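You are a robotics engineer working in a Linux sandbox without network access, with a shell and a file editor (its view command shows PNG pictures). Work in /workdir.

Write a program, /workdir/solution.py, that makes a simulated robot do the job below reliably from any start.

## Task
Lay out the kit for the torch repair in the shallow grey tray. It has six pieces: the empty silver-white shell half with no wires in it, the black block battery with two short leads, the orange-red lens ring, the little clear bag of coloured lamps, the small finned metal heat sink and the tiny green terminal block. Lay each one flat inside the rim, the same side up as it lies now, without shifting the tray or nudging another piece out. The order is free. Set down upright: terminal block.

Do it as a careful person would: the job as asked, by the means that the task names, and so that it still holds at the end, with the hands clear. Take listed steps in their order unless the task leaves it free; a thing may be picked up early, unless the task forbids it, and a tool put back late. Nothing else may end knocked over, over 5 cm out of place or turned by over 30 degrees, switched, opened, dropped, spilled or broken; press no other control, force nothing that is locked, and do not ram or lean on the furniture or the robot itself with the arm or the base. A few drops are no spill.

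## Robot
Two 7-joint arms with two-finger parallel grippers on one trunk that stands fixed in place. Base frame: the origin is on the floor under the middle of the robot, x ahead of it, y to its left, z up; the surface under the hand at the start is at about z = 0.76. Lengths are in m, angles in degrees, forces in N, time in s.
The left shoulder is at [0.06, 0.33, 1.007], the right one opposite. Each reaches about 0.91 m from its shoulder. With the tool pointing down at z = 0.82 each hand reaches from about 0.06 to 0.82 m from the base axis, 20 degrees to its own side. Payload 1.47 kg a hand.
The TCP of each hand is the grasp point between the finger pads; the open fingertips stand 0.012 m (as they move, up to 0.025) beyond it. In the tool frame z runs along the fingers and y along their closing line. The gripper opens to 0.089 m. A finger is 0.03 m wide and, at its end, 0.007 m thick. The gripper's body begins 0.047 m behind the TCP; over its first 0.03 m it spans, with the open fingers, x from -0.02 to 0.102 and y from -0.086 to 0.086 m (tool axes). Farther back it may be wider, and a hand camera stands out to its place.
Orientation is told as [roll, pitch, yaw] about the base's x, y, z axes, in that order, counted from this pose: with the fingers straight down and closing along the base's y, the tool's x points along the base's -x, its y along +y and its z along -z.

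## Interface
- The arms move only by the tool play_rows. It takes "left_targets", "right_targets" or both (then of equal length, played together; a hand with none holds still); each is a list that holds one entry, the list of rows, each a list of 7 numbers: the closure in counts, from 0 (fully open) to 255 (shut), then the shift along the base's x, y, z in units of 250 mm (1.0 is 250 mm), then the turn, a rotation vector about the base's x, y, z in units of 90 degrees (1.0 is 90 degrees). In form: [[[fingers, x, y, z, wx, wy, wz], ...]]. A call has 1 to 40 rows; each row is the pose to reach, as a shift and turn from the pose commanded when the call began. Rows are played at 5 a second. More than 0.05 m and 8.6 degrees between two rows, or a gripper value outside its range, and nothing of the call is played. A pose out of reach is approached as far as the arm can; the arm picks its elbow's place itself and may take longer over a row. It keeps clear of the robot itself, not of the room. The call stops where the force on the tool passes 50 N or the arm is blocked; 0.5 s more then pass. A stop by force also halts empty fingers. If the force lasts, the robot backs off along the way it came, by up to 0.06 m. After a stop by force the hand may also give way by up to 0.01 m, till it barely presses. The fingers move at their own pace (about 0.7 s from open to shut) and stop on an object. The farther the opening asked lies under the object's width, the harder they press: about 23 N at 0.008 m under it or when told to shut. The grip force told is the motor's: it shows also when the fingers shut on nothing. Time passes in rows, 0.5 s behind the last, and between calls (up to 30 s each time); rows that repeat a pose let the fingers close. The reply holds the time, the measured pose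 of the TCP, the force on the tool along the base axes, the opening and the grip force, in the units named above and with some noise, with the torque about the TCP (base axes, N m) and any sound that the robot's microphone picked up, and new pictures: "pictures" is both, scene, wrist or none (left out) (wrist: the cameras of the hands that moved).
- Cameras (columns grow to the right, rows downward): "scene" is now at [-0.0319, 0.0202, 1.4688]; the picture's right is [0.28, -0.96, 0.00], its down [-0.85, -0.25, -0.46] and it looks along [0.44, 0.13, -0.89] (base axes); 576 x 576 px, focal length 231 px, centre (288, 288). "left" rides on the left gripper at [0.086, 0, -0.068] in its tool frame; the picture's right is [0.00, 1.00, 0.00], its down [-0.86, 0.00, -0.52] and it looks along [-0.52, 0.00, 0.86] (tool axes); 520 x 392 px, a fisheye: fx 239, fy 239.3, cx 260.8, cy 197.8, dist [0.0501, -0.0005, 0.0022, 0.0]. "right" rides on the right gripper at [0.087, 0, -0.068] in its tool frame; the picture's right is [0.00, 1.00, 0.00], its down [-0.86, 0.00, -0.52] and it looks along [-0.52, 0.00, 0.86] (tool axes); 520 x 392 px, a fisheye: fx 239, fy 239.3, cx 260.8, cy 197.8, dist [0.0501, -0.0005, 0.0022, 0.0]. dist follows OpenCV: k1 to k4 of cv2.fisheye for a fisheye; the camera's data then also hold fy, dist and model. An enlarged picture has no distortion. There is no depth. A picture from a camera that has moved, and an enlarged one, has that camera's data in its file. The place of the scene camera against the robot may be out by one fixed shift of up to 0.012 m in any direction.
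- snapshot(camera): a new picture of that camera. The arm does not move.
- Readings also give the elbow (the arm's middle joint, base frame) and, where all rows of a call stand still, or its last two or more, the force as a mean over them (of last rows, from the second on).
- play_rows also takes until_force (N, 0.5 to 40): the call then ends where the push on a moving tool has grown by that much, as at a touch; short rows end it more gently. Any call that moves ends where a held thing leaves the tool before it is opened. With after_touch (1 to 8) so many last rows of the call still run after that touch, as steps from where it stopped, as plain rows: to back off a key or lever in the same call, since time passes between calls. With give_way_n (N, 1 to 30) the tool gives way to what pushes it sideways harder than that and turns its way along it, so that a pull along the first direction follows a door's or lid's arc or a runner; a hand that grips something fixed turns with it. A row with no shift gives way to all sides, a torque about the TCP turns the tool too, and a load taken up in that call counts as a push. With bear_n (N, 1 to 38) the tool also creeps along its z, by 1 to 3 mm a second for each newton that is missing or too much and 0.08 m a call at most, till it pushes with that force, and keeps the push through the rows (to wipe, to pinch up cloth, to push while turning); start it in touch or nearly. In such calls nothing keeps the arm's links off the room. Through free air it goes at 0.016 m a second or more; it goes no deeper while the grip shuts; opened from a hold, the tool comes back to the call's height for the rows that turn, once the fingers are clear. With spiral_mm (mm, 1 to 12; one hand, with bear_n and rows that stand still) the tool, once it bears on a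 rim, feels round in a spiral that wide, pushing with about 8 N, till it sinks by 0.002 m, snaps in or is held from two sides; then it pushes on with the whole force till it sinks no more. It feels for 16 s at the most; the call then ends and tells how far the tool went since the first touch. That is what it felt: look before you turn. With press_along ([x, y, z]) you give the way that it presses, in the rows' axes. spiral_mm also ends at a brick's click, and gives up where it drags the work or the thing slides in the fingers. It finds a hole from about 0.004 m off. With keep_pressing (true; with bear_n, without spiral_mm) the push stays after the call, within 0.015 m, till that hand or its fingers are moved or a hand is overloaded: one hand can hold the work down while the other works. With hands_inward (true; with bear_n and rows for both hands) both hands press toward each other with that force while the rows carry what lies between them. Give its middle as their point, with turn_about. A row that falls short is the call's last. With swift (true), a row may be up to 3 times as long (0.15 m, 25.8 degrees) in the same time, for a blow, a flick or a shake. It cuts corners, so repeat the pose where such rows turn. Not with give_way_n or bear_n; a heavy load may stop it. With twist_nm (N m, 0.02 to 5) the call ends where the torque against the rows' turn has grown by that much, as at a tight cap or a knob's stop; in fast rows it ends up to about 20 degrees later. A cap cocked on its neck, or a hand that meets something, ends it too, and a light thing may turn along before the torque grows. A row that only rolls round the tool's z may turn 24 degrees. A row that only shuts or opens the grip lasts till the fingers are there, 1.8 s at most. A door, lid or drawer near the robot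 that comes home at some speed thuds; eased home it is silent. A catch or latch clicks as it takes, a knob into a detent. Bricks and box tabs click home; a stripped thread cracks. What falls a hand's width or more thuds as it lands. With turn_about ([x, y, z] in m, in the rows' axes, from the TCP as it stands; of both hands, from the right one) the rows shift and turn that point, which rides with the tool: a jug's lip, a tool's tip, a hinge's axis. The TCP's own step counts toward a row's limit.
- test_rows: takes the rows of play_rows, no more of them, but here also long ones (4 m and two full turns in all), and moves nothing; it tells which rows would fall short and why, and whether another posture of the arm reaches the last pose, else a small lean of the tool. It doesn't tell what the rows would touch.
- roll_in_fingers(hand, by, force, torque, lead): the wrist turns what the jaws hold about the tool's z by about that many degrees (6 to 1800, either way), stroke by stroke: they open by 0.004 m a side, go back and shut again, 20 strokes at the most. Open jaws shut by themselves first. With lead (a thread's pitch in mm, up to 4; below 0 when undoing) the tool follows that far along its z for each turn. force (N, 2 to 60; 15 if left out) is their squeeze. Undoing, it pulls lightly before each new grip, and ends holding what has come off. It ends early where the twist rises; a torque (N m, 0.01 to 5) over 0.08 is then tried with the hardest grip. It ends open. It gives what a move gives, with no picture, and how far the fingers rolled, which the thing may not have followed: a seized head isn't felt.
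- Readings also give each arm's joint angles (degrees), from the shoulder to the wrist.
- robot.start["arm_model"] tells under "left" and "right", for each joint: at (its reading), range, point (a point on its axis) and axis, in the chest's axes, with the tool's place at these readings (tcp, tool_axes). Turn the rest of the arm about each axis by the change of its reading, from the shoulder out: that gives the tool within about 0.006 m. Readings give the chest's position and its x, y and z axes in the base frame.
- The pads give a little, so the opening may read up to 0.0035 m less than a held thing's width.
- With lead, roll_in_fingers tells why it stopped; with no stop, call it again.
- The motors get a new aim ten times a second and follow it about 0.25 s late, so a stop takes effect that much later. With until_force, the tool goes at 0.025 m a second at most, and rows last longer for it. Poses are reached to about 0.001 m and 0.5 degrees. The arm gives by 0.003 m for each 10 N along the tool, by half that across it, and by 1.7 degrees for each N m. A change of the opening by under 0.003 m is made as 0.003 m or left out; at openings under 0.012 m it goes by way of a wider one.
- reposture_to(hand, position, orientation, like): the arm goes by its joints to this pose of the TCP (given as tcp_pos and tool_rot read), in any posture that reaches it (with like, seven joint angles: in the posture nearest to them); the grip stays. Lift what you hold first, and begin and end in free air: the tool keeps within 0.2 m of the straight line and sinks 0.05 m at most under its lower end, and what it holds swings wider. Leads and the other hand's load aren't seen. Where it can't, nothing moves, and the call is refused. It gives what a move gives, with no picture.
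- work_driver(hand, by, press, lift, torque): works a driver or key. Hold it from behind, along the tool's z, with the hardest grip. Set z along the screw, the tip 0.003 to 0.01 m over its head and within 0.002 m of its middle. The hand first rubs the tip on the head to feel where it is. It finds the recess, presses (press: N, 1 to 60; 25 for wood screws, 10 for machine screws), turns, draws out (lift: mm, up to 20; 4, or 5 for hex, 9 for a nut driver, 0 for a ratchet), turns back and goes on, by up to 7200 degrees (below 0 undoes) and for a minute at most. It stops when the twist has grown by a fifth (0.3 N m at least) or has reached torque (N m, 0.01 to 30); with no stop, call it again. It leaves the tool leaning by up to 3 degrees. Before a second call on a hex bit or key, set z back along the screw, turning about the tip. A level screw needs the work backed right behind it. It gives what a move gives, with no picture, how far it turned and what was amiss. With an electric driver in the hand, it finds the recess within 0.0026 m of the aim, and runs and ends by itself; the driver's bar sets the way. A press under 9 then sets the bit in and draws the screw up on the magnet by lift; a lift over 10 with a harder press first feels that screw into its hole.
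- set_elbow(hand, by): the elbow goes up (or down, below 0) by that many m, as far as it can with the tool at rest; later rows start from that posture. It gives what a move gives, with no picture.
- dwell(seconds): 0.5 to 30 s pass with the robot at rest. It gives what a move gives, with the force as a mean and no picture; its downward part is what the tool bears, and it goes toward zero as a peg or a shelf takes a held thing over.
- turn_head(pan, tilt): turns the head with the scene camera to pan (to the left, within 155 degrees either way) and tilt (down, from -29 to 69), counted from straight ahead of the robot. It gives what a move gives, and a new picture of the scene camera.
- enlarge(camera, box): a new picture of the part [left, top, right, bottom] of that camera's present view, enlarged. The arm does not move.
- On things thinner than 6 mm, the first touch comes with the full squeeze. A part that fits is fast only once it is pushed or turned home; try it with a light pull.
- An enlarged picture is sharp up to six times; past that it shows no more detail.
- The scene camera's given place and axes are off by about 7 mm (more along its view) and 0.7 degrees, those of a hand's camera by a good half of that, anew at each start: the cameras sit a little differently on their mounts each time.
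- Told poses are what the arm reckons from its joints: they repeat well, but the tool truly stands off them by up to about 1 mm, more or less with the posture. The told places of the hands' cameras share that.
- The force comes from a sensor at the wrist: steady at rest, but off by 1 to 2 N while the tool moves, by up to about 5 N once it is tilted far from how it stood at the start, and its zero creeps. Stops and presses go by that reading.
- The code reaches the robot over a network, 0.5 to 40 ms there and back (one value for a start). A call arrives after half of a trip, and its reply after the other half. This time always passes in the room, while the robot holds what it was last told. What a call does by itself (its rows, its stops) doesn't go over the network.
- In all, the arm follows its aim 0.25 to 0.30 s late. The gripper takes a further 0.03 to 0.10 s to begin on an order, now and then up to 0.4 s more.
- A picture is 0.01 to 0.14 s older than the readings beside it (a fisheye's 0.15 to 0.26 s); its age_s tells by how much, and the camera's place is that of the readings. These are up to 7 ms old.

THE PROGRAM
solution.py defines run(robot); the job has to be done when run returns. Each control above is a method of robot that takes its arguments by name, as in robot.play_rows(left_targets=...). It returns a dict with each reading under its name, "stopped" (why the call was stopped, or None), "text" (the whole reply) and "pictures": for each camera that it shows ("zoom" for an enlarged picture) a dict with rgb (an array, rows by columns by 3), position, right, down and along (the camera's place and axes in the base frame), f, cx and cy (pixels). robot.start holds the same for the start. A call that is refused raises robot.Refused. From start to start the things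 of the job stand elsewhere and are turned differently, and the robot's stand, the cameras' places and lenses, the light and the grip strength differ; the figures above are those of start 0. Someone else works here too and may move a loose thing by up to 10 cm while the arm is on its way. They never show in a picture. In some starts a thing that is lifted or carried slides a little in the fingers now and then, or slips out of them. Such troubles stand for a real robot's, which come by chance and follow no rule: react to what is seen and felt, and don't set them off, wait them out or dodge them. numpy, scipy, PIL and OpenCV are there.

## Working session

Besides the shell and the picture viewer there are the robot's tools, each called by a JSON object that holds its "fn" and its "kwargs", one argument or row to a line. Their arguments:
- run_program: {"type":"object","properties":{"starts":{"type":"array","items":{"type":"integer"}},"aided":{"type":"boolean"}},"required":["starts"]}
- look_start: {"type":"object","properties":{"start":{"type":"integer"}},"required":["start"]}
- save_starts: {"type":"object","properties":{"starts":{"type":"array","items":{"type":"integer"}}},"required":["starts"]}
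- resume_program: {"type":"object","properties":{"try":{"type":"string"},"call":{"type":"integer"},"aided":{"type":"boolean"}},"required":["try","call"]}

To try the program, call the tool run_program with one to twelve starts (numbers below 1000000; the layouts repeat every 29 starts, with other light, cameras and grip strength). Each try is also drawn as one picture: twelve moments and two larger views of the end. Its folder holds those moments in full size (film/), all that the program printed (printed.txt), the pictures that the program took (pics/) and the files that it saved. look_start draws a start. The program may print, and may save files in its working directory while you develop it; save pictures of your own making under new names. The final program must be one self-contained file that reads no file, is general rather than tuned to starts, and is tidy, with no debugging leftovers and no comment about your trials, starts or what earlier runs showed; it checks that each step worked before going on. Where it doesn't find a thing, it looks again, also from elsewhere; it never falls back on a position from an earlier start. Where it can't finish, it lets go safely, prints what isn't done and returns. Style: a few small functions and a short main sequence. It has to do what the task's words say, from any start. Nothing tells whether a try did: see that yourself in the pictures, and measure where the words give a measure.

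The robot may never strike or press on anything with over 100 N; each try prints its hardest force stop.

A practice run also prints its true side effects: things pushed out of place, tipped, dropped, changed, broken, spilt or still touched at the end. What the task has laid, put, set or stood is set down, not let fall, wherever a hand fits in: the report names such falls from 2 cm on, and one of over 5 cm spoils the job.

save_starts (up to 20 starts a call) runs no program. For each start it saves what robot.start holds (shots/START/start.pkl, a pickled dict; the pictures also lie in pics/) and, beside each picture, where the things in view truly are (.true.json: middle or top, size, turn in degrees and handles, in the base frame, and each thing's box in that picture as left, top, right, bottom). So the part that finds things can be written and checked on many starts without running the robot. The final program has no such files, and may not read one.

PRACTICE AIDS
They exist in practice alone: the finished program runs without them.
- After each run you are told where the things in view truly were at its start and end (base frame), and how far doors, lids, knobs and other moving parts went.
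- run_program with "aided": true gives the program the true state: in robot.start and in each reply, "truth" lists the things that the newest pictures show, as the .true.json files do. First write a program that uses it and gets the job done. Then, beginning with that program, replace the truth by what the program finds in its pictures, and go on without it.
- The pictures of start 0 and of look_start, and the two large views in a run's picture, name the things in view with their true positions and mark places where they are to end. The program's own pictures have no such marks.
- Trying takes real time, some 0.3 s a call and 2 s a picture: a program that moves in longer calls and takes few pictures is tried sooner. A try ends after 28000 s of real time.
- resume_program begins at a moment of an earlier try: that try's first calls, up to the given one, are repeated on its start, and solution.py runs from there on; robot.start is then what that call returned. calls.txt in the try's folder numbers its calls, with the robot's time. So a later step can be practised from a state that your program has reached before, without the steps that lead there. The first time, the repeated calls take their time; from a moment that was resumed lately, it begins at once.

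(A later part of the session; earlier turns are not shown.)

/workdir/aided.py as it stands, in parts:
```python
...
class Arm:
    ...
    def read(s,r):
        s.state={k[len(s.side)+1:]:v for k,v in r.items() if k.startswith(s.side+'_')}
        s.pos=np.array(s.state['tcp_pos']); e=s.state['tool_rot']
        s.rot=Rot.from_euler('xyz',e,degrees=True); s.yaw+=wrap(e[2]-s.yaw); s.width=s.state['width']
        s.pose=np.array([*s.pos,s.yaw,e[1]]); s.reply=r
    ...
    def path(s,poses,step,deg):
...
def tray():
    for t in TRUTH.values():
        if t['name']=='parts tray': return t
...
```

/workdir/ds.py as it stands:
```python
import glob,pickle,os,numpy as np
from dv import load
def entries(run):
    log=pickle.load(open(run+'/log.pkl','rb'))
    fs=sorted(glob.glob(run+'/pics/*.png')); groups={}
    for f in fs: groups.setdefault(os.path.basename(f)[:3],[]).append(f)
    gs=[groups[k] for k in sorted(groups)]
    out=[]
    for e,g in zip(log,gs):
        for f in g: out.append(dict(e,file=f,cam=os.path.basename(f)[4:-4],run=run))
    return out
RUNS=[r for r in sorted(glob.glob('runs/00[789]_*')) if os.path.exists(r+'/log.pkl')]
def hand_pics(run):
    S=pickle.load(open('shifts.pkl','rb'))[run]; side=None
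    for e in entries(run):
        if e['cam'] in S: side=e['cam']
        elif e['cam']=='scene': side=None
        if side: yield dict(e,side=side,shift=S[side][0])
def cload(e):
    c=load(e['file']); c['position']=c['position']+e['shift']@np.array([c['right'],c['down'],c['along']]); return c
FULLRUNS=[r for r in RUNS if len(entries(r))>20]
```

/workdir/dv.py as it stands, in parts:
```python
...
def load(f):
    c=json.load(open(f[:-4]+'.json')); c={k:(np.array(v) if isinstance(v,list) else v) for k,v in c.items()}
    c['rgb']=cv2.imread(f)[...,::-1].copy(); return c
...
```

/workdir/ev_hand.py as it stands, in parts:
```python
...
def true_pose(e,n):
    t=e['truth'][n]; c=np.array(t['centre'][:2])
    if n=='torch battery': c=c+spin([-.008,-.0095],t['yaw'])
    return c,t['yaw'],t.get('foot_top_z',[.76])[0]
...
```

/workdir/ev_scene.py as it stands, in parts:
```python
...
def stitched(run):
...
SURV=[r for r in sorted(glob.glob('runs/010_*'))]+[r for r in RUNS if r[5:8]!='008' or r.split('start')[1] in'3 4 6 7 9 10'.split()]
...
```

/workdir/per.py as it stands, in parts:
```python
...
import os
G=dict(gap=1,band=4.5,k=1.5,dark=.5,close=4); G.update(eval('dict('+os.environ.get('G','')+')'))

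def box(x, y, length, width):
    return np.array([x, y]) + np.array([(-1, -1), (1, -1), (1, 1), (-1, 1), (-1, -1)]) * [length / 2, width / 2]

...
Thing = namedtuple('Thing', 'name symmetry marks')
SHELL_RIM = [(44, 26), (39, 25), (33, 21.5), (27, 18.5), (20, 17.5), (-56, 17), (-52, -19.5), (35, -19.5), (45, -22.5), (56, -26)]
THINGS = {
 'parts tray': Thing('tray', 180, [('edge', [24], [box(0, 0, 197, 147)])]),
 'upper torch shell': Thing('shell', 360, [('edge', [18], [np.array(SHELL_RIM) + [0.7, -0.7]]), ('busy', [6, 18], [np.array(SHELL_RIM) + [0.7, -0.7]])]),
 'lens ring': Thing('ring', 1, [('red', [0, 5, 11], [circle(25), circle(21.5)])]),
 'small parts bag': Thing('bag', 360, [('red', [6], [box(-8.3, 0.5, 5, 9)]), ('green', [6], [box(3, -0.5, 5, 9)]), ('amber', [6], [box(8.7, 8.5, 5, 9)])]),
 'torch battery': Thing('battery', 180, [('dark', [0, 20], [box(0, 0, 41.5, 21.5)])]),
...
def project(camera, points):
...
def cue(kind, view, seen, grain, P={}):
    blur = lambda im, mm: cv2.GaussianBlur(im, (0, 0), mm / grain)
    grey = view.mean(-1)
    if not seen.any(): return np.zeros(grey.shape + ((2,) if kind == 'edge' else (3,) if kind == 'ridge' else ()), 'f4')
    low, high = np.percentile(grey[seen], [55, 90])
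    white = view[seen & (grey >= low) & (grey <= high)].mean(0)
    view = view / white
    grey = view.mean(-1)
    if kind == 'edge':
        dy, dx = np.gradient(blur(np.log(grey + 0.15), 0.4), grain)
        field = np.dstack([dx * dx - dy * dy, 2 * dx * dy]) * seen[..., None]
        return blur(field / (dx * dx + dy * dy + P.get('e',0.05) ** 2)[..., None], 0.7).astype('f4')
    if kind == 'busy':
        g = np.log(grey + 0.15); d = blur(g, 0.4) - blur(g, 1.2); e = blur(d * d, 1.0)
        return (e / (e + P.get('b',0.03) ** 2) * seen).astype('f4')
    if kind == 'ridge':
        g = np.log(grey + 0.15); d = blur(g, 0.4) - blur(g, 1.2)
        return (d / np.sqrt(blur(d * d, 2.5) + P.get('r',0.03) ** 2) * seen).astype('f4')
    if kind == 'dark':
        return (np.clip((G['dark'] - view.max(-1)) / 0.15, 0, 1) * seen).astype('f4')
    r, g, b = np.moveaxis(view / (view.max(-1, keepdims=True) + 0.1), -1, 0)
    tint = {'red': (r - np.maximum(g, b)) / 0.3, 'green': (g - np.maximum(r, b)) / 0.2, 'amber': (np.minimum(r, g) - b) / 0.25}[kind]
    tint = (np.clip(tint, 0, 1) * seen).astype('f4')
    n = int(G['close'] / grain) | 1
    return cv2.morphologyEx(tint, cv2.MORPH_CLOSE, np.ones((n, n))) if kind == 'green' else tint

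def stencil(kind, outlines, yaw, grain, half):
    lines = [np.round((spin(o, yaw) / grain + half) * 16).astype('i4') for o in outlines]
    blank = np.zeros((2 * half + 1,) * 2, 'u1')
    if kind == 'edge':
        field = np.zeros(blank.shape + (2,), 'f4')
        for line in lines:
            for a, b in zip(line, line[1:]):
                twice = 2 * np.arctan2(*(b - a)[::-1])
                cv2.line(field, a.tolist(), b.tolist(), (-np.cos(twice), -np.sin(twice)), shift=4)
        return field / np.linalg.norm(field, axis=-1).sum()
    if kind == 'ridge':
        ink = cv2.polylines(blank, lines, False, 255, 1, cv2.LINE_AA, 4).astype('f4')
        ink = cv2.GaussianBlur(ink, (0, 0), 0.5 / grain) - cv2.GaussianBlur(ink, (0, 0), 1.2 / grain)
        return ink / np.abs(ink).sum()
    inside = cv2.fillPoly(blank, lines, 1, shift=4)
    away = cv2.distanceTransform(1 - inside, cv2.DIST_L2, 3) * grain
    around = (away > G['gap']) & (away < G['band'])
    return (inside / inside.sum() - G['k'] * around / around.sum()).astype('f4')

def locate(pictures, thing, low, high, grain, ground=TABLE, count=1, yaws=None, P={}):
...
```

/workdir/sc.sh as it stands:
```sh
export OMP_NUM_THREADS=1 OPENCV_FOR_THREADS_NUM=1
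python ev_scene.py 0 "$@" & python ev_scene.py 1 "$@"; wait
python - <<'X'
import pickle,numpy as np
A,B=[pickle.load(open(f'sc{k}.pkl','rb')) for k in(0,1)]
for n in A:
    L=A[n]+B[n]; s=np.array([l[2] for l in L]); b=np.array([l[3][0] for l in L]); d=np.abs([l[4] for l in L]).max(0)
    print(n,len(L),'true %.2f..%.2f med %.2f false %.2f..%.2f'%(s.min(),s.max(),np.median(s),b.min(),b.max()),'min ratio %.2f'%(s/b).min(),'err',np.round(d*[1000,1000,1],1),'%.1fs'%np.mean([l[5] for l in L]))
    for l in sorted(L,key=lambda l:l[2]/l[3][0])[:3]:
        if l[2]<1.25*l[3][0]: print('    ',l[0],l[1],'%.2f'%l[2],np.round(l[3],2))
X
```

```bash
cd /workdir && python - <<'E'
s=open('per.py').read()
s=s.replace("gap=1,band=4.5,k=1.5","gap=1.25,band=5,k=1.75")
s=s.replace("('busy', [6, 18], [np.array(SHELL_RIM) + [0.7, -0.7]])]","('grey', [12], [box(-5, -2, 90, 34)])]")
s=s.replace("""    away = cv2""","""    if kind == 'grey':
        return (inside / inside.sum()).astype('f4')
    away = cv2""")
s=s.replace("""    if kind == 'dark':""","""    if kind == 'grey':
        g = np.log(grey + 0.15); d = blur(g, 0.4) - blur(g, 1.2); e = blur(d * d, 3.0)
        v = blur(view, 1.0); plain = np.clip((0.25 - np.ptp(v, axis=-1) / v.max(-1)) / 0.1, 0, 1) * np.clip((v.max(-1) - 0.3) / 0.15, 0, 1)
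        return ((2 * plain - 1) * e / (e + 0.02 ** 2) * seen).astype('f4')
    if kind == 'dark':""")
open('per.py','w').write(s)
E
bash sc.sh shell; python - <<'E'
import pickle,numpy as np
A,B=[pickle.load(open(f'/workdir/sc{k}.pkl','rb')) for k in(0,1)]
n='upper torch shell'
print([(l[0][4:],round(l[2],2),np.round(l[3][:3],2).tolist()) for l in A[n]])
E
```

```text
upper torch shell 27 true 0.00..0.71 med 0.62 false 0.43..0.50 min ratio 0.00 err [ 24.   24.8 177.6] 6.4s
     010_start24 -1 0.00 [ 0.48  0.81 -0.19  5.71]
     009_start13 3 0.43 [ 0.47  0.81 -0.23  5.71]
     009_start2 0 0.54 [  0.46   0.81  -0.31 185.7 ]
[('start15', 0.71, [0.48, 0.83, -0.19]), ('start17', 0.58, [0.47, 0.83, -0.23]), ('start19', 0.6, [0.48, 0.69, 0.15]), ('start21', 0.57, [0.43, 0.72, 0.14]), ('start23', 0.67, [0.47, 0.69, 0.13]), ('start25', 0.61, [0.45, 0.69, -0.37]), ('start0', 0.67, [0.48, 0.84, -0.19]), ('start3', 0.64, [0.49, 0.81, -0.19]), ('start6', 0.64, [0.48, 0.84, -0.19]), ('start9', 0.59, [0.47, 0.83, -0.24]), ('start11', 0.64, [0.47, 0.83, -0.28]), ('start13', 0.43, [0.47, 0.81, -0.23]), ('start2', 0.54, [0.46, 0.81, -0.31]), ('start8', 0.66, [0.48, 0.81, -0.26])]
```

```bash
cd /workdir && cat > t14.py <<'E'
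from ev_scene import *
import per
np.set_printoptions(precision=2,suppress=True,linewidth=200)
n='upper torch shell'; D=[]
if not os.path.exists('cand.pkl'):
  for r in SURV:
    pic,e=stitched(r); c,yaw,z=true_pose(e,n)
    for q in locate([pic],THINGS[n],(.2,-.52),(.85,.62),1.5,count=5):
        u,v=project(pic,[q[1],q[2],.77]); u0,v0=int(max(u-300,0)),int(max(v-300,0))
        D.append((r,np.hypot(q[1]-c[0],q[2]-c[1])<.035,q,dict(pic,rgb=pic['rgb'][v0:v0+600,u0:u0+600].copy(),cx=pic['cx']-u0,cy=pic['cy']-v0)))
  pickle.dump(D,open('cand.pkl','wb'))
D=pickle.load(open('cand.pkl','rb'))
R=np.array(SHELL_RIM)+[.7,-.7]; grey=('grey',[12],[box(-5,-2,90,34)])
V=dict(a=[('edge',[18],[R])],b=[('edge',[18],[R]),grey],c=[('edge',[18],[R[4:6],R[6:8]]),('edge',[18],[R[:5],R[5:7],R[7:]]),grey],d=[('edge',[18],[R[:6]]),('edge',[18],[R[5:7]]),('edge',[18],[R[6:]]),grey],g=[grey])
for k,m in V.items():
  for P in ({},{'e':.025}) if k!='g' else ({},):
    T=[];F=[]
    for r,ok,q,pic in D:
        if ok and r[5:] in('009_start13','010_start24'): continue
        c=np.array(q[1:3]); s=locate([pic],Thing('s',360,m),c-.004,c+.004,.6,yaws=q[3]+np.arange(-3,4),P=P)[0][0]
        (T if ok else F).append(s)
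    print(k,P,len(T),np.percentile(T,[0,10,50]),np.percentile(F,[50,90,100]))
E
python t14.py
```

```text
a {} 25 [0.34 0.47 0.56] [0.43 0.5  0.57]
a {'e': 0.025} 25 [0.44 0.57 0.64] [0.49 0.54 0.6 ]
b {} 25 [0.54 0.61 0.66] [0.44 0.47 0.49]
b {'e': 0.025} 25 [0.62 0.65 0.7 ] [0.47 0.51 0.53]
c {} 25 [0.46 0.54 0.6 ] [0.43 0.47 0.49]
c {'e': 0.025} 25 [0.55 0.6  0.66] [0.47 0.51 0.54]
d {} 25 [0.45 0.51 0.58] [0.41 0.47 0.5 ]
d {'e': 0.025} 25 [0.53 0.58 0.65] [0.45 0.53 0.56]
g {} 25 [0.71 0.73 0.82] [0.5  0.58 0.62]
```

```bash
cd /workdir && for r in runs/00[789]_*; do grep -B4 -A2 "LOST" $r/printed.txt | grep -E "lift:|carry|set|LOST|TRUTH" | sed -E 's/\[[-0-9., ]*\] \[[-0-9., ]*\] el [0-9.]*//; s/ +/ /g' | cut -c1-175 | sed "s/^/${r:9} /"; done | grep -v "set \[" | head -48
```

```text
start3  TRUTH torch battery [0.345, -0.112, 0.77] -115.0 0 [0.76, 0.78] in tray [-0.0907 -0.1983] tray [0.351, 0.106, 0.772] 23.0
start3  right lift:torch battery [ 0.3398 -0.1007 0.8214 -115. 0. ] err [-0.0008 -0.0004 0.0004 -0.2 0.2 ] w 0.0112 0.1 88.5 stopped in row 3 (right hand): the held thing left the to
start3  TRUTH torch battery [0.347, -0.116, 0.77] -108.0 0 [0.76, 0.78] in tray [-0.0904 -0.2028] tray [0.351, 0.106, 0.772] 23.0
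start3  LOST time_s: 88.5
start3  TRUTH used heat sink [0.436, -0.201, 0.767] -136.0 0 [0.76, 0.773] in tray [-0.0417 -0.3158] tray [0.351, 0.106, 0.772] 23.0
start3  right lift:used heat sink [ 0.436 -0.201 0.8214 -46. 0. ] err [-0.0002 -0.0003 -0.0003 0.3 -0.2 ] w 0.0141 0.0 115.9 stopped in row 3 (right hand): the held thing left the to
start3  TRUTH used heat sink [0.433, -0.204, 0.766] -140.0 0 [0.76, 0.773] in tray [-0.0456 -0.3174] tray [0.351, 0.106, 0.772] 23.0
start3  LOST time_s: 115.9
start4  TRUTH torch battery [0.405, -0.183, 0.77] -139.0 0 [0.76, 0.78] in tray [-0.127 0.2828] tray [0.283, 0.102, 0.772] 179.0
start4  right lift:torch battery [ 0.4058 -0.1706 0.8214 -139. 0. ] err [-0.0006 -0.0001 -0.0005 0.2 -0.3 ] w 0.022 27.6 87.7 []
start4  TRUTH torch battery [0.405, -0.183, 0.804] -139.0 0 [0.794, 0.815] in tray [-0.127 0.2828] tray [0.283, 0.102, 0.772] 179.0
start4  right carry [ 0.2755 0.1331 0.8214 -91. 0. ] err [ 0.0813 -0.1886 -0.0005 -29.8 -0.2 ] w 0.013 0.0 89.3 stopped in row 5 (right hand): the held thing left the tool; the comma
start4  LOST time_s: 89.3
start7  TRUTH upper torch shell [0.309, 0.249, 0.772] 168.0 1 [0.76, 0.784] in tray [ 0.0976 -0.1429] tray [0.313, 0.076, 0.772] 147.0
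start7  left lift:upper torch shell [ 0.3145 0.25 0.8204 168. 0. ] err [-0.0007 0.0001 -0.0004 0.1 0.4 ] w 0.0323 1.9 20.9 []
start7  TRUTH upper torch shell [0.304, 0.241, 0.774] 166.0 2 [0.76, 0.788] in tray [ 0.0974 -0.1335] tray [0.313, 0.076, 0.772] 147.0
start7  left carry [ 0.3194 0.0307 0.8204 147. 0. ] err [-0.0054 0.2172 -0.0003 21.1 0.4 ] w 0.0308 0.1 21.4 stopped in row 1 (left hand): the held thing left the tool; the commanded
start7  LOST time_s: 21.4
start12  TRUTH terminal block [0.402, -0.208, 0.767] 7.0 1 [0.76, 0.773] in tray [ 0.268 -0.039] tray [0.441, 0.06, 0.772] -90.0
start12  right lift:terminal block [ 0.402 -0.208 0.8214 -173. 0. ] err [-0.0001 -0.0001 -0.0002 0. 0. ] w 0.01 17.8 148.7 []
start12  TRUTH terminal block [0.401, -0.208, 0.802] 7.0 1 [0.795, 0.808] in tray [ 0.268 -0.04 ] tray [0.441, 0.06, 0.772] -90.0
start12  right carry [ 0.455 -0.002 0.8214 -180. 0. ] err [-0.0203 -0.129 -0.0003 4.2 0.2 ] w 0.0029 0.1 149.8 stopped in row 4 (right hand): the held thing left the tool; the command
start12  LOST terminal block 0.8211
start12  TRUTH terminal block [0.413, -0.186, 0.766] 6.0 0 [0.76, 0.773] in tray [ 0.246 -0.028] tray [0.441, 0.06, 0.772] -90.0
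```

```bash
cd /workdir && cat > vision.py <<'E'
"""Lays the six pieces of the torch repair kit in the grey tray.

Places are (x, y, yaw) and tool poses (x, y, z, yaw, pitch, roll), in metres and degrees.
Each thing is drawn in millimetres about its grasp point; the jaws close along its y.
"""
from collections import namedtuple

import cv2
import numpy as np
from scipy.spatial.transform import Rotation

TABLE = 0.76
TRAY_FLOOR = TABLE + 0.004


def box(length, width, x=0, y=0):
    return np.array([(-1, -1), (1, -1), (1, 1), (-1, 1), (-1, -1)]) * [length / 2, width / 2] + [x, y]


def circle(radius):
    angles = np.linspace(0, 2 * np.pi, 37)
    return radius * np.stack([np.cos(angles), np.sin(angles)], -1)


def spin(points, yaw):
    cos, sin = np.cos(np.radians(yaw)), np.sin(np.radians(yaw))
    return np.asarray(points) @ np.array([[cos, sin], [-sin, cos]])


def wrap(angle, period=360):
    return (angle + period / 2) % period - period / 2


# A mark is a cue that shows within or along some outlines, at each of the given heights.
Mark = namedtuple('Mark', 'cue heights outlines')
Thing = namedtuple('Thing', 'name size symmetry slot least_score marks')

SHELL_RIM = np.array([(45, 27), (40, 26), (34, 23), (28, 20), (21, 18.7), (-55, 18.3), (-51, -18.3), (36, -18.3),
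                      (46, -21), (57, -25)])
FINS = [np.array([(-10, y), (10, y)]) for y in np.linspace(-10.5, 10.5, 13)]

TRAY = Thing('tray', (200, 150, 25), 180, None, 0.5, [Mark('edge', [24], [box(197, 147)])])
PIECES = [
    Thing('heat sink', (20, 22, 13), 180, (73, 15, 0), 0.4,
          [Mark('edge', [13], FINS), Mark('edge', [1], [box(20, 22)]), Mark('busy', [2, 13], [box(20, 22)])]),
    Thing('lens ring', (50, 50, 11), 1, (6, 33, 90), 0.3,
          [Mark('red', [0, 5, 11], [circle(25), circle(21.5)])]),
    Thing('battery', (42, 22, 20), 180, (55, -24, 90), 0.68,
          [Mark('dark', [0, 20], [box(41.5, 21.5)])]),
    Thing('bag of lamps', (52, 34, 12), 360, (3, -36, 90), 0.3,
          [Mark('red', [6], [box(9, 5, 0.8, 8.3)]), Mark('green', [6], [box(9, 5, -0.6, -3)]),
           Mark('amber', [6], [box(9, 5, 8.1, -9)])]),
    Thing('shell half', (115, 39, 23), 360, (-55, -4, 90), 0.56,
          [Mark('edge', [18], [SHELL_RIM]), Mark('grey', [12], [box(90, 34, -5)])]),
    Thing('terminal block', (20, 10, 13), 180, (61, 48, 90), 0.4,
          [Mark('green', [0, 13], [box(20, 10)])]),
]


# ---------------------------------------------------------------- seeing

def axes(camera):
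    return np.array([camera['right'], camera['down'], camera['along']])


def project(camera, points):
    x, y, z = np.moveaxis((np.asarray(points) - camera['position']) @ axes(camera).T, -1, 0)
    if camera.get('model') == 'fisheye':
        off_axis = np.hypot(x, y) + 1e-9
        angle = np.arctan2(off_axis, z)
        scale = angle * np.polyval([*camera['dist'][::-1], 1], angle ** 2) / off_axis
    else:
        scale = 1 / np.maximum(z, 1e-3)
    return camera['cx'] + camera['f'] * scale * x, camera['cy'] + camera.get('fy', camera['f']) * scale * y


def sample(image, u, v):
    return cv2.remap(image, np.float32(u - 0.5), np.float32(v - 0.5), cv2.INTER_LINEAR,
                     borderMode=cv2.BORDER_REPLICATE)


def blur(image, sigma):
    return cv2.GaussianBlur(image, (0, 0), sigma)


def plan_view(picture, xs, ys, z):
    """The picture laid onto the level z, scaled so that the ground is white, and where it has data."""
    u, v = project(picture, np.stack(np.broadcast_arrays(xs, ys[:, None], z), -1))
    rows, columns = picture['rgb'].shape[:2]
    seen = (u > 2) & (v > 2) & (u < columns - 2) & (v < rows - 2)
    pixels_per_cell = np.median(np.hypot(np.diff(u), np.diff(v)))
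    view = sample(blur(picture['rgb'], np.clip(0.3 * pixels_per_cell, 0.1, 3)), u, v).astype('f4') + 1
    colours = view[seen][::7] if seen.sum() > 100 else np.ones((10, 3))
    ground = np.argsort(colours.sum(1))[len(colours) * 55 // 100:len(colours) * 9 // 10]
    return view / colours[ground].mean(0), seen


def cue_map(cue, view, seen, grain):
    """How strongly each cell shows the cue, up to 1. Edges are vectors at twice their normal's angle."""
    shade = np.log(view.mean(-1) + 0.15)
    if cue == 'edge':
        dy, dx = np.gradient(blur(shade, 0.4 / grain), grain)
        weight = seen / (dx * dx + dy * dy + 0.025 ** 2)
        return blur(np.dstack([(dx * dx - dy * dy) * weight, 2 * dx * dy * weight]), 0.7 / grain)
    detail = (blur(shade, 0.4 / grain) - blur(shade, 1.2 / grain)) ** 2
    if cue == 'busy':
        return seen * (1 - 1 / (1 + blur(detail, 1 / grain) / 0.03 ** 2))
    if cue == 'grey':
        view = blur(view, 1 / grain)
        plain = np.clip(2.5 - 10 * np.ptp(view, axis=-1) / view.max(-1), 0, 1) * np.clip(view.max(-1) / 0.15 - 2, 0, 1)
        return seen * (2 * plain - 1) * (1 - 1 / (1 + blur(detail, 3 / grain) / 0.02 ** 2))
    if cue == 'dark':
        return seen * np.clip((0.5 - view.max(-1)) / 0.15, 0, 1)
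    r, g, b = np.moveaxis(view / (view.max(-1, keepdims=True) + 0.1), -1, 0)
    if cue == 'green':
        across_screws = np.ones((int(4 / grain) | 1,) * 2)
        return seen * cv2.morphologyEx(np.clip((g - np.maximum(r, b)) / 0.2, 0, 1), cv2.MORPH_CLOSE, across_screws)
    return seen * np.clip((r - np.maximum(g, b)) / 0.3 if cue == 'red' else (np.minimum(r, g) - b) / 0.25, 0, 1)


def stencil(mark, yaw, grain, half):
    """Weights that score a cue map: along the outlines for edges, else inside against the surround."""
    lines = [np.round((spin(outline, yaw) / grain + half) * 16).astype('i4') for outline in mark.outlines]
    if mark.cue == 'edge':
        field = np.zeros((2 * half + 1, 2 * half + 1, 2), 'f4')
        for line in lines:
            for a, b in zip(line, line[1:]):
                twice = 2 * np.arctan2(*(b - a)[::-1])
                cv2.line(field, a.tolist(), b.tolist(), (-np.cos(twice), -np.sin(twice)), shift=4)
        return field / np.linalg.norm(field, axis=-1).sum()
    inside = cv2.fillPoly(np.zeros((2 * half + 1,) * 2, 'u1'), lines, 1, shift=4)
    away = cv2.distanceTransform(1 - inside, cv2.DIST_L2, 3) * grain
    surround = (away > 1.25) & (away < 5)
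    penalty = {'grey': 0, 'busy': 1}.get(mark.cue, 1.75)
    return np.float32(inside / inside.sum() - penalty * surround / surround.sum())


def radius(thing):
    return np.hypot(*thing.size[:2]) / 2


def matches(picture, thing, centre, reach, ground, grain, yaws, count):
    """The best few (score, place) of the thing within reach of the centre, on a grid of grain mm."""
    half = int((radius(thing) + 5) / grain) + 1
    cells = np.round(np.ones(2) * reach * 1000 / grain) + half
    xs, ys = (middle + np.arange(-n, n + 1) * grain / 1000 for middle, n in zip(centre, cells))
    layers = [np.float32(np.min([cue_map(mark.cue, *plan_view(picture, xs, ys, ground + height / 1000), grain)
                                 for height in mark.heights], 0)) for mark in thing.marks]
    best, best_yaw = -1, 0
    for yaw in yaws:
        fits = [cv2.matchTemplate(layer, stencil(mark, yaw, grain, half), cv2.TM_CCORR)
                for layer, mark in zip(layers, thing.marks)]
        score = np.prod(np.maximum(fits, 0.02), 0) ** (1 / len(fits))
        best, best_yaw = np.maximum(score, best), np.where(score > best, yaw, best_yaw)
    found = []
    for _ in range(count):
        row, column = np.unravel_index(best.argmax(), best.shape)
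        found.append((float(best[row, column]), np.array([xs[column + half], ys[row + half], best_yaw[row, column]])))
        cv2.circle(best, (int(column), int(row)), int(radius(thing) / grain), -1, -1)
    return [match for match in found if match[0] > 0]


def locate(picture, thing, centre, reach, ground=TABLE, share=1.0):
    """Places where the picture shows the thing with at least that share of its usual score, best first."""
    grain = max(0.8, radius(thing) / 45)
    step = min(np.degrees(2.5 * grain / radius(thing)), 10)
    rough = matches(picture, thing, centre, reach, ground, grain, np.arange(0, thing.symmetry, step), 3)
    fine = [matches(picture, thing, place, 0.005, ground, 0.6, place[2] + np.linspace(-step, step, 9), 1)[0]
            for _, place in rough]
    return [place for score, place in sorted(fine, key=lambda match: -match[0]) if score >= share * thing.least_score]
E
cat > vv.py <<'E'
from ds import *; import vision as V; from vision import *
import os
TN={'parts tray':'tray','upper torch shell':'shell half','lens ring':'lens ring','small parts bag':'bag of lamps','torch battery':'battery','used heat sink':'heat sink','terminal block':'terminal block'}
NT={v:k for k,v in TN.items()}
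TH={NT[t.name]:t for t in [TRAY]+PIECES}
def true_place(t):
    n=t['name']; o={'torch battery':(-.008,-.0095),'upper torch shell':(0,-.00195)}.get(n,(0,0))
    return np.array([*(np.array(t['centre'][:2])+spin(o,t['yaw'])),t['yaw']+(90 if n in('small parts bag','used heat sink') else 0)])
def scored(picture, thing, centre, reach, ground=TABLE,n=3):
    grain = max(0.8, radius(thing) / 45)
    step = min(np.degrees(2.5 * grain / radius(thing)), 10)
    rough = matches(picture, thing, centre, reach, ground, grain, np.arange(0, thing.symmetry, step), n)
    return sorted([matches(picture, thing, place, 0.005, ground, 0.6, place[2] + np.linspace(-step, step, 9), 1)[0] for _, place in rough],key=lambda m:-m[0])
np.set_printoptions(precision=2,suppress=True,linewidth=200)
E
cat > ev_scene2.py <<'E'
import sys,time
from ev_scene import stitched,SURV
from vv import *
part=int(sys.argv[1]); R={}
for r in SURV[part::2]:
    pic,e=stitched(r)
    for n,th in TH.items():
        if sys.argv[2:] and not any(a in n for a in sys.argv[2:]): continue
        if n not in e['truth']: continue
        p=true_place(e['truth'][n]); t0=time.time()
        f=scored(pic,th,(.52,.05),np.array([.32,.55]))
        ok=[k for k,q in enumerate(f) if np.hypot(*(q[1]-p)[:2])<.04]; bad=[(q[0],*q[1]) for k,q in enumerate(f) if k not in ok]
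        d=f[ok[0]][1]-p if ok else np.zeros(3); d[2]=wrap(d[2],th.symmetry)
        R.setdefault(n,[]).append((r[5:],ok[0] if ok else -1,f[ok[0]][0] if ok else 0,bad[0] if bad else (.01,0,0,0),d,time.time()-t0))
pickle.dump(R,open(f'sc{part}.pkl','wb'))
E
sed -i 's/ev_scene.py/ev_scene2.py/g' sc.sh; time bash sc.sh
```

```text
parts tray 27 true 0.65..0.85 med 0.80 false 0.31..0.51 min ratio 1.41 err [31.  11.9  2.1] 0.8s
used heat sink 27 true 0.51..0.58 med 0.54 false 0.30..0.43 min ratio 1.32 err [21.6 16.8  5.5] 4.2s
lens ring 27 true 0.45..0.60 med 0.55 false 0.11..0.14 min ratio 3.49 err [30.4 17.4  0.4] 0.7s
torch battery 27 true 0.78..0.94 med 0.90 false 0.45..0.58 min ratio 1.45 err [19.6 13.8  4.4] 0.8s
small parts bag 27 true 0.68..0.80 med 0.72 false 0.15..0.17 min ratio 4.08 err [17. 11.  5.] 3.2s
upper torch shell 27 true 0.00..0.76 med 0.70 false 0.47..0.53 min ratio 0.00 err [ 25.   23.2 178.1] 3.0s
     010_start24 -1 0.00 [5.2000e-01 6.5000e-01 1.4000e-01 2.1168e+02]
     009_start13 2 0.47 [5.0000e-01 6.4000e-01 9.0000e-02 2.1247e+02]
terminal block 27 true 0.51..0.88 med 0.72 false 0.26..0.33 min ratio 1.76 err [19.2 11.  10. ] 0.6s
real	3m9.821s
user	5m58.405s
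sys	0m6.654s
```

```bash
cd /workdir && cat > ev_hand2.py <<'E'
import sys
from vv import *
part=int(sys.argv[1]); R={}
for r in FULLRUNS[part::2]:
    for e in hand_pics(r):
        if e['cam']!='zoom': continue
        tag,_,who=e['tag'].partition(':'); a=e['arms'][e['side']]; cam=cload(e); tcp=np.array(a['tcp_pos'][:2])
        if tag not in('pre','near','post','tray','lost'): continue
        for n,th in TH.items():
            if n not in e['truth']: continue
            t=e['truth'][n]; p=true_place(t); d=np.hypot(*(p[:2]-tcp)); z=t.get('foot_top_z',[.76])[0] if n!='parts tray' else .76
            if (who==n and d<.02) or (tag=='tray' and d<.1):
                f=scored(cam,th,p[:2]+[.004,-.003],.015,z,1)[0]; dd=f[1]-p
                R.setdefault((n,tag),[]).append([f[0],*spin(dd[:2],-a['tool_rot'][2])*1000,wrap(dd[2],th.symmetry)])
            elif d>.2 and tag in('pre','tray') and (n!='parts tray' or tag=='pre') and (tag=='tray' or who in('lens ring','upper torch shell','torch battery')):
                f=scored(cam,th,tcp,.1 if tag=='tray' else .04,.76,1)
                R.setdefault((n,'false'),[]).append([f[0][0] if f else 0,0,0,0])
pickle.dump(R,open(f'h{part}.pkl','wb'))
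E
cat > hs.sh <<'E'
export OMP_NUM_THREADS=1 OPENCV_FOR_THREADS_NUM=1
python ev_hand2.py 0 & python ev_hand2.py 1; wait
python - <<'X'
import pickle,numpy as np
np.set_printoptions(precision=1,suppress=True,linewidth=200)
A,B=[pickle.load(open(f'h{k}.pkl','rb')) for k in(0,1)]
for k in sorted(set(A)|set(B)):
    a=np.array(A.get(k,[])+B.get(k,[]))
    print(k[0][-9:],k[1],len(a),'%.2f %.2f %.2f'%tuple(np.percentile(a[:,0],[0,50,100])),*([] if k[1]=='false' else [a[:,1:].mean(0),a[:,1:].std(0),np.abs(a[:,1:]).max(0)]))
X
E
time bash hs.sh
```

```text
lens ring false 33 0.02 0.02 0.02
lens ring near 8 0.40 0.49 0.77 [-0.8  0.6 -0. ] [0.8 0.9 0.2] [1.8 2.3 0.2]
lens ring post 16 0.64 0.76 0.92 [-0.2  0.3  0.2] [1.1 0.9 0.1] [1.9 2.2 0.4]
lens ring pre 18 0.55 0.58 0.80 [-0.   0.9  0. ] [0.9 1.1 0.2] [1.9 3.1 0.2]
lens ring tray 16 0.54 0.71 0.81 [ 0.7  0.7 -0.1] [2.2 1.5 0.3] [5.6 3.6 0.4]
arts tray false 49 0.03 0.09 0.27
arts tray tray 16 0.80 0.85 0.89 [ 0.8  1.  -0. ] [1.9 1.9 0.4] [5.1 3.  0.9]
parts bag false 56 0.04 0.06 0.10
parts bag near 8 0.33 0.39 0.59 [-0.   0.4 -0.1] [1.2 0.7 0.8] [2.3 1.6 1.3]
parts bag post 14 0.53 0.65 0.76 [0.9 0.3 0. ] [1.4 1.2 1.7] [4.7 3.  3.2]
parts bag pre 17 0.48 0.59 0.74 [ 0.1  0.  -0.1] [1.4 0.9 1.4] [2.6 1.7 3.2]
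parts bag tray 8 0.61 0.69 0.72 [ 0.3  0.3 -0.7] [2.  1.6 1.5] [4.9 2.5 3.5]
nal block false 52 0.02 0.02 0.12
nal block near 9 0.72 0.80 0.85 [-0.5  1.  -0.8] [0.4 0.9 2.8] [0.8 2.4 5. ]
nal block post 13 0.82 0.88 0.93 [0.1 0.  0.1] [1.7 1.3 2.5] [4.9 2.4 4. ]
nal block pre 16 0.78 0.84 0.86 [-0.4  0.7  0.3] [1.2 1.1 3.2] [3.  2.6 8. ]
nal block tray 6 0.63 0.83 0.87 [-0.2  1.  -0.8] [1.3 1.9 2.1] [2.4 2.8 4. ]
h battery false 45 0.02 0.02 0.31
h battery lost 1 0.97 0.97 0.97 [0.5 0.3 1.7] [0. 0. 0.] [0.5 0.3 1.7]
h battery near 8 0.84 0.89 0.95 [-0.1  0.7 -0.4] [0.5 1.1 1.2] [1.  2.7 2.6]
h battery post 16 0.57 0.76 0.95 [-0.6 -0.5  0.1] [4.3 0.9 2. ] [14.4  2.   3.3]
h battery pre 18 0.81 0.94 0.98 [-0.2  0.1  0.1] [1.3 1.3 1. ] [2.  3.7 2.3]
h battery tray 8 0.59 0.87 0.92 [-1.2  0.1  0.7] [2.9 1.9 2.1] [7.9 3.6 3.3]
rch shell false 35 0.17 0.22 0.43
rch shell lost 1 0.71 0.71 0.71 [1.5 0.5 0.3] [0. 0. 0.] [1.5 0.5 0.3]
rch shell near 8 0.52 0.56 0.72 [-4.2 -2.5 -0.6] [3.3 3.7 1.6] [8.2 8.2 2.4]
rch shell post 17 0.67 0.78 0.83 [-0.7  0.2 -9.9] [ 1.3  0.9 41.8] [  3.3   2.  176.9]
rch shell pre 18 0.57 0.68 0.76 [-0.7 -0.6  0.8] [1.6 1.5 1.2] [4.3 5.6 5. ]
rch shell tray 16 0.60 0.74 0.78 [-1.  -0.1  0.1] [2.4 2.5 1.1] [5.5 5.8 2.6]
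heat sink false 46 0.18 0.25 0.31
heat sink lost 1 0.43 0.43 0.43 [-0.3 -0.   3. ] [0. 0. 0.] [0.3 0.  3. ]
heat sink near 8 0.44 0.49 0.53 [-0.3  0.5  1. ] [1.2 0.7 1. ] [2.2 1.5 2.9]
heat sink post 15 0.45 0.50 0.55 [-0.1 -0.5 -0.1] [1.5 1.9 1.7] [2.6 5.4 3.4]
heat sink pre 16 0.46 0.53 0.56 [-0.6  0.3  0.8] [1.4 0.8 1.8] [3.1 1.6 3.9]
heat sink tray 8 0.37 0.48 0.53 [-0.8 -0.9 -0.3] [2.4 3.2 4. ] [ 5.5  6.6 10.3]
real	0m48.115s
user	1m31.327s
sys	0m0.574s
```

```bash
cd /workdir && cat > t15.py <<'E'
from vv import *
n='upper torch shell'; data=[]
for r in FULLRUNS:
    for e in hand_pics(r):
        if e['tag'] in('pre:'+n,'near:'+n,'tray') and e['cam']=='zoom':
            t=e['truth'][n]; p=true_place(t)
            if np.linalg.norm(p[:2]-e['arms'][e['side']]['tcp_pos'][:2])<(.1 if e['tag']=='tray' else .02): data.append((e,cload(e),p,t['foot_top_z'][0]))
E_=Mark('edge',[18],[SHELL_RIM])
for k,m in dict(e=[E_],g=[E_,Mark('grey',[12],[box(90,34,-5)])],g2=[E_,Mark('grey',[12],[box(76,22,-5)])],g3=[E_,Mark('grey',[14],[box(84,28,-5)])]).items():
    R={}
    for e,cam,p,z in data:
        f=matches(cam,TH[n]._replace(marks=m),p,.012,z,.6,p[2]+np.arange(-4,5),1)[0]; d=f[1]-p
        R.setdefault(e['tag'][:4],[]).append([f[0],*spin(d[:2],-p[2])*1000,d[2]])
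    for t,a in R.items(): a=np.array(a); print(k,t,a.mean(0),a.std(0),a[:,0].min().round(2),np.abs(a[:,1:]).max(0))
E
python t15.py
```

```text
e pre: [ 0.7   0.35 -0.22  0.5 ] [0.05 1.22 0.82 0.6 ] 0.56 [2.46 1.42 1.  ]
e near [ 0.66 -0.71  0.25  0.5 ] [0.03 0.67 0.53 0.71] 0.61 [2.16 1.31 1.  ]
e tray [ 0.8  -1.72 -1.52  0.19] [0.03 1.69 3.81 1.01] 0.74 [ 5.33 12.37  2.  ]
g pre: [ 0.67 -0.17  0.13  0.67] [0.04 1.88 1.64 0.58] 0.57 [5.13 5.83 2.  ]
g near [ 0.59 -1.93  0.39  0.75] [0.07 1.7  0.61 0.83] 0.51 [5.69 1.47 2.  ]
g tray [ 0.72 -1.96 -0.75  0.25] [0.04 1.67 2.58 1.15] 0.6 [5.33 5.65 2.  ]
g2 pre: [ 0.66 -0.16 -0.23  0.5 ] [0.03 1.94 0.87 0.6 ] 0.61 [5.13 1.42 1.  ]
g2 near [ 0.58 -1.99  0.55 -0.38] [0.08 3.31 0.7  1.11] 0.49 [10.47  1.66  2.  ]
g2 tray [ 0.68 -1.22 -1.1   0.19] [0.06 1.7  2.09 1.13] 0.55 [5.33 4.8  2.  ]
g3 pre: [ 0.67 -0.29 -0.15  0.5 ] [0.04 1.96 0.85 0.6 ] 0.58 [5.13 1.42 1.  ]
g3 near [ 0.59 -2.15  0.59  0.  ] [0.08 1.87 0.69 1.22] 0.51 [5.69 1.91 2.  ]
g3 tray [ 0.7  -2.3  -0.72  0.31] [0.05 1.69 2.56 1.16] 0.57 [5.33 5.65 2.  ]
```

```bash
cd /workdir && python - <<'E'
s=open('t15.py').read()
i=s.index('for k,m in dict('); j=s.index('.items():')
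s=s[:i]+"""E2=Mark('edge',[18],[SHELL_RIM[:4],SHELL_RIM[5:7],SHELL_RIM[7:]])
for k,m in dict(a=[E_,Mark('grey',[14],[box(70,28,-14)])],b=[E_,Mark('grey',[14],[box(84,28,-10)])],c=[E_,E2,Mark('grey',[14],[box(84,28,-10)])],d=[E_,Mark('grey',[18],[box(90,30,-10)])])"""+s[j:]
open('t15.py','w').write(s)
E
python t15.py
```

```text
a pre: [ 0.68 -0.09  0.    0.72] [0.05 2.15 0.88 1.04] 0.56 [5.13 1.5  4.  ]
a near [ 0.59 -2.79  0.87  0.62] [0.08 3.07 0.99 0.86] 0.51 [9.76 3.03 2.  ]
a tray [ 0.7  -2.15 -0.7   0.25] [0.05 1.75 2.54 1.09] 0.57 [5.92 5.65 2.  ]
b pre: [ 0.67 -0.27 -0.16  0.39] [0.05 1.93 0.89 0.68] 0.56 [5.13 1.53 1.  ]
b near [ 0.6  -1.59  0.55  0.25] [0.07 1.67 0.67 1.39] 0.52 [5.69 1.66 2.  ]
b tray [ 0.71 -2.11 -0.7   0.38] [0.05 1.67 2.54 0.99] 0.58 [5.33 5.65 2.  ]
c pre: [ 0.63 -0.83  0.29  0.78] [0.05 2.14 1.47 0.92] 0.53 [7.3  5.01 3.  ]
c near [ 0.6  -1.99  0.39  0.88] [0.06 2.18 0.59 0.93] 0.52 [6.18 1.47 2.  ]
c tray [ 0.71 -3.41 -0.54  0.44] [0.03 1.37 2.16 1.5 ] 0.65 [6.1  5.12 3.  ]
d pre: [ 0.68 -0.3  -0.2   0.61] [0.05 1.74 0.9  0.59] 0.56 [5.13 1.54 1.  ]
d near [ 0.61 -1.65  0.57  0.38] [0.07 1.42 0.81 1.22] 0.53 [4.72 1.91 2.  ]
d tray [ 0.72 -2.03 -0.73  0.31] [0.04 1.62 2.58 1.1 ] 0.61 [5.33 5.72 2.  ]
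```

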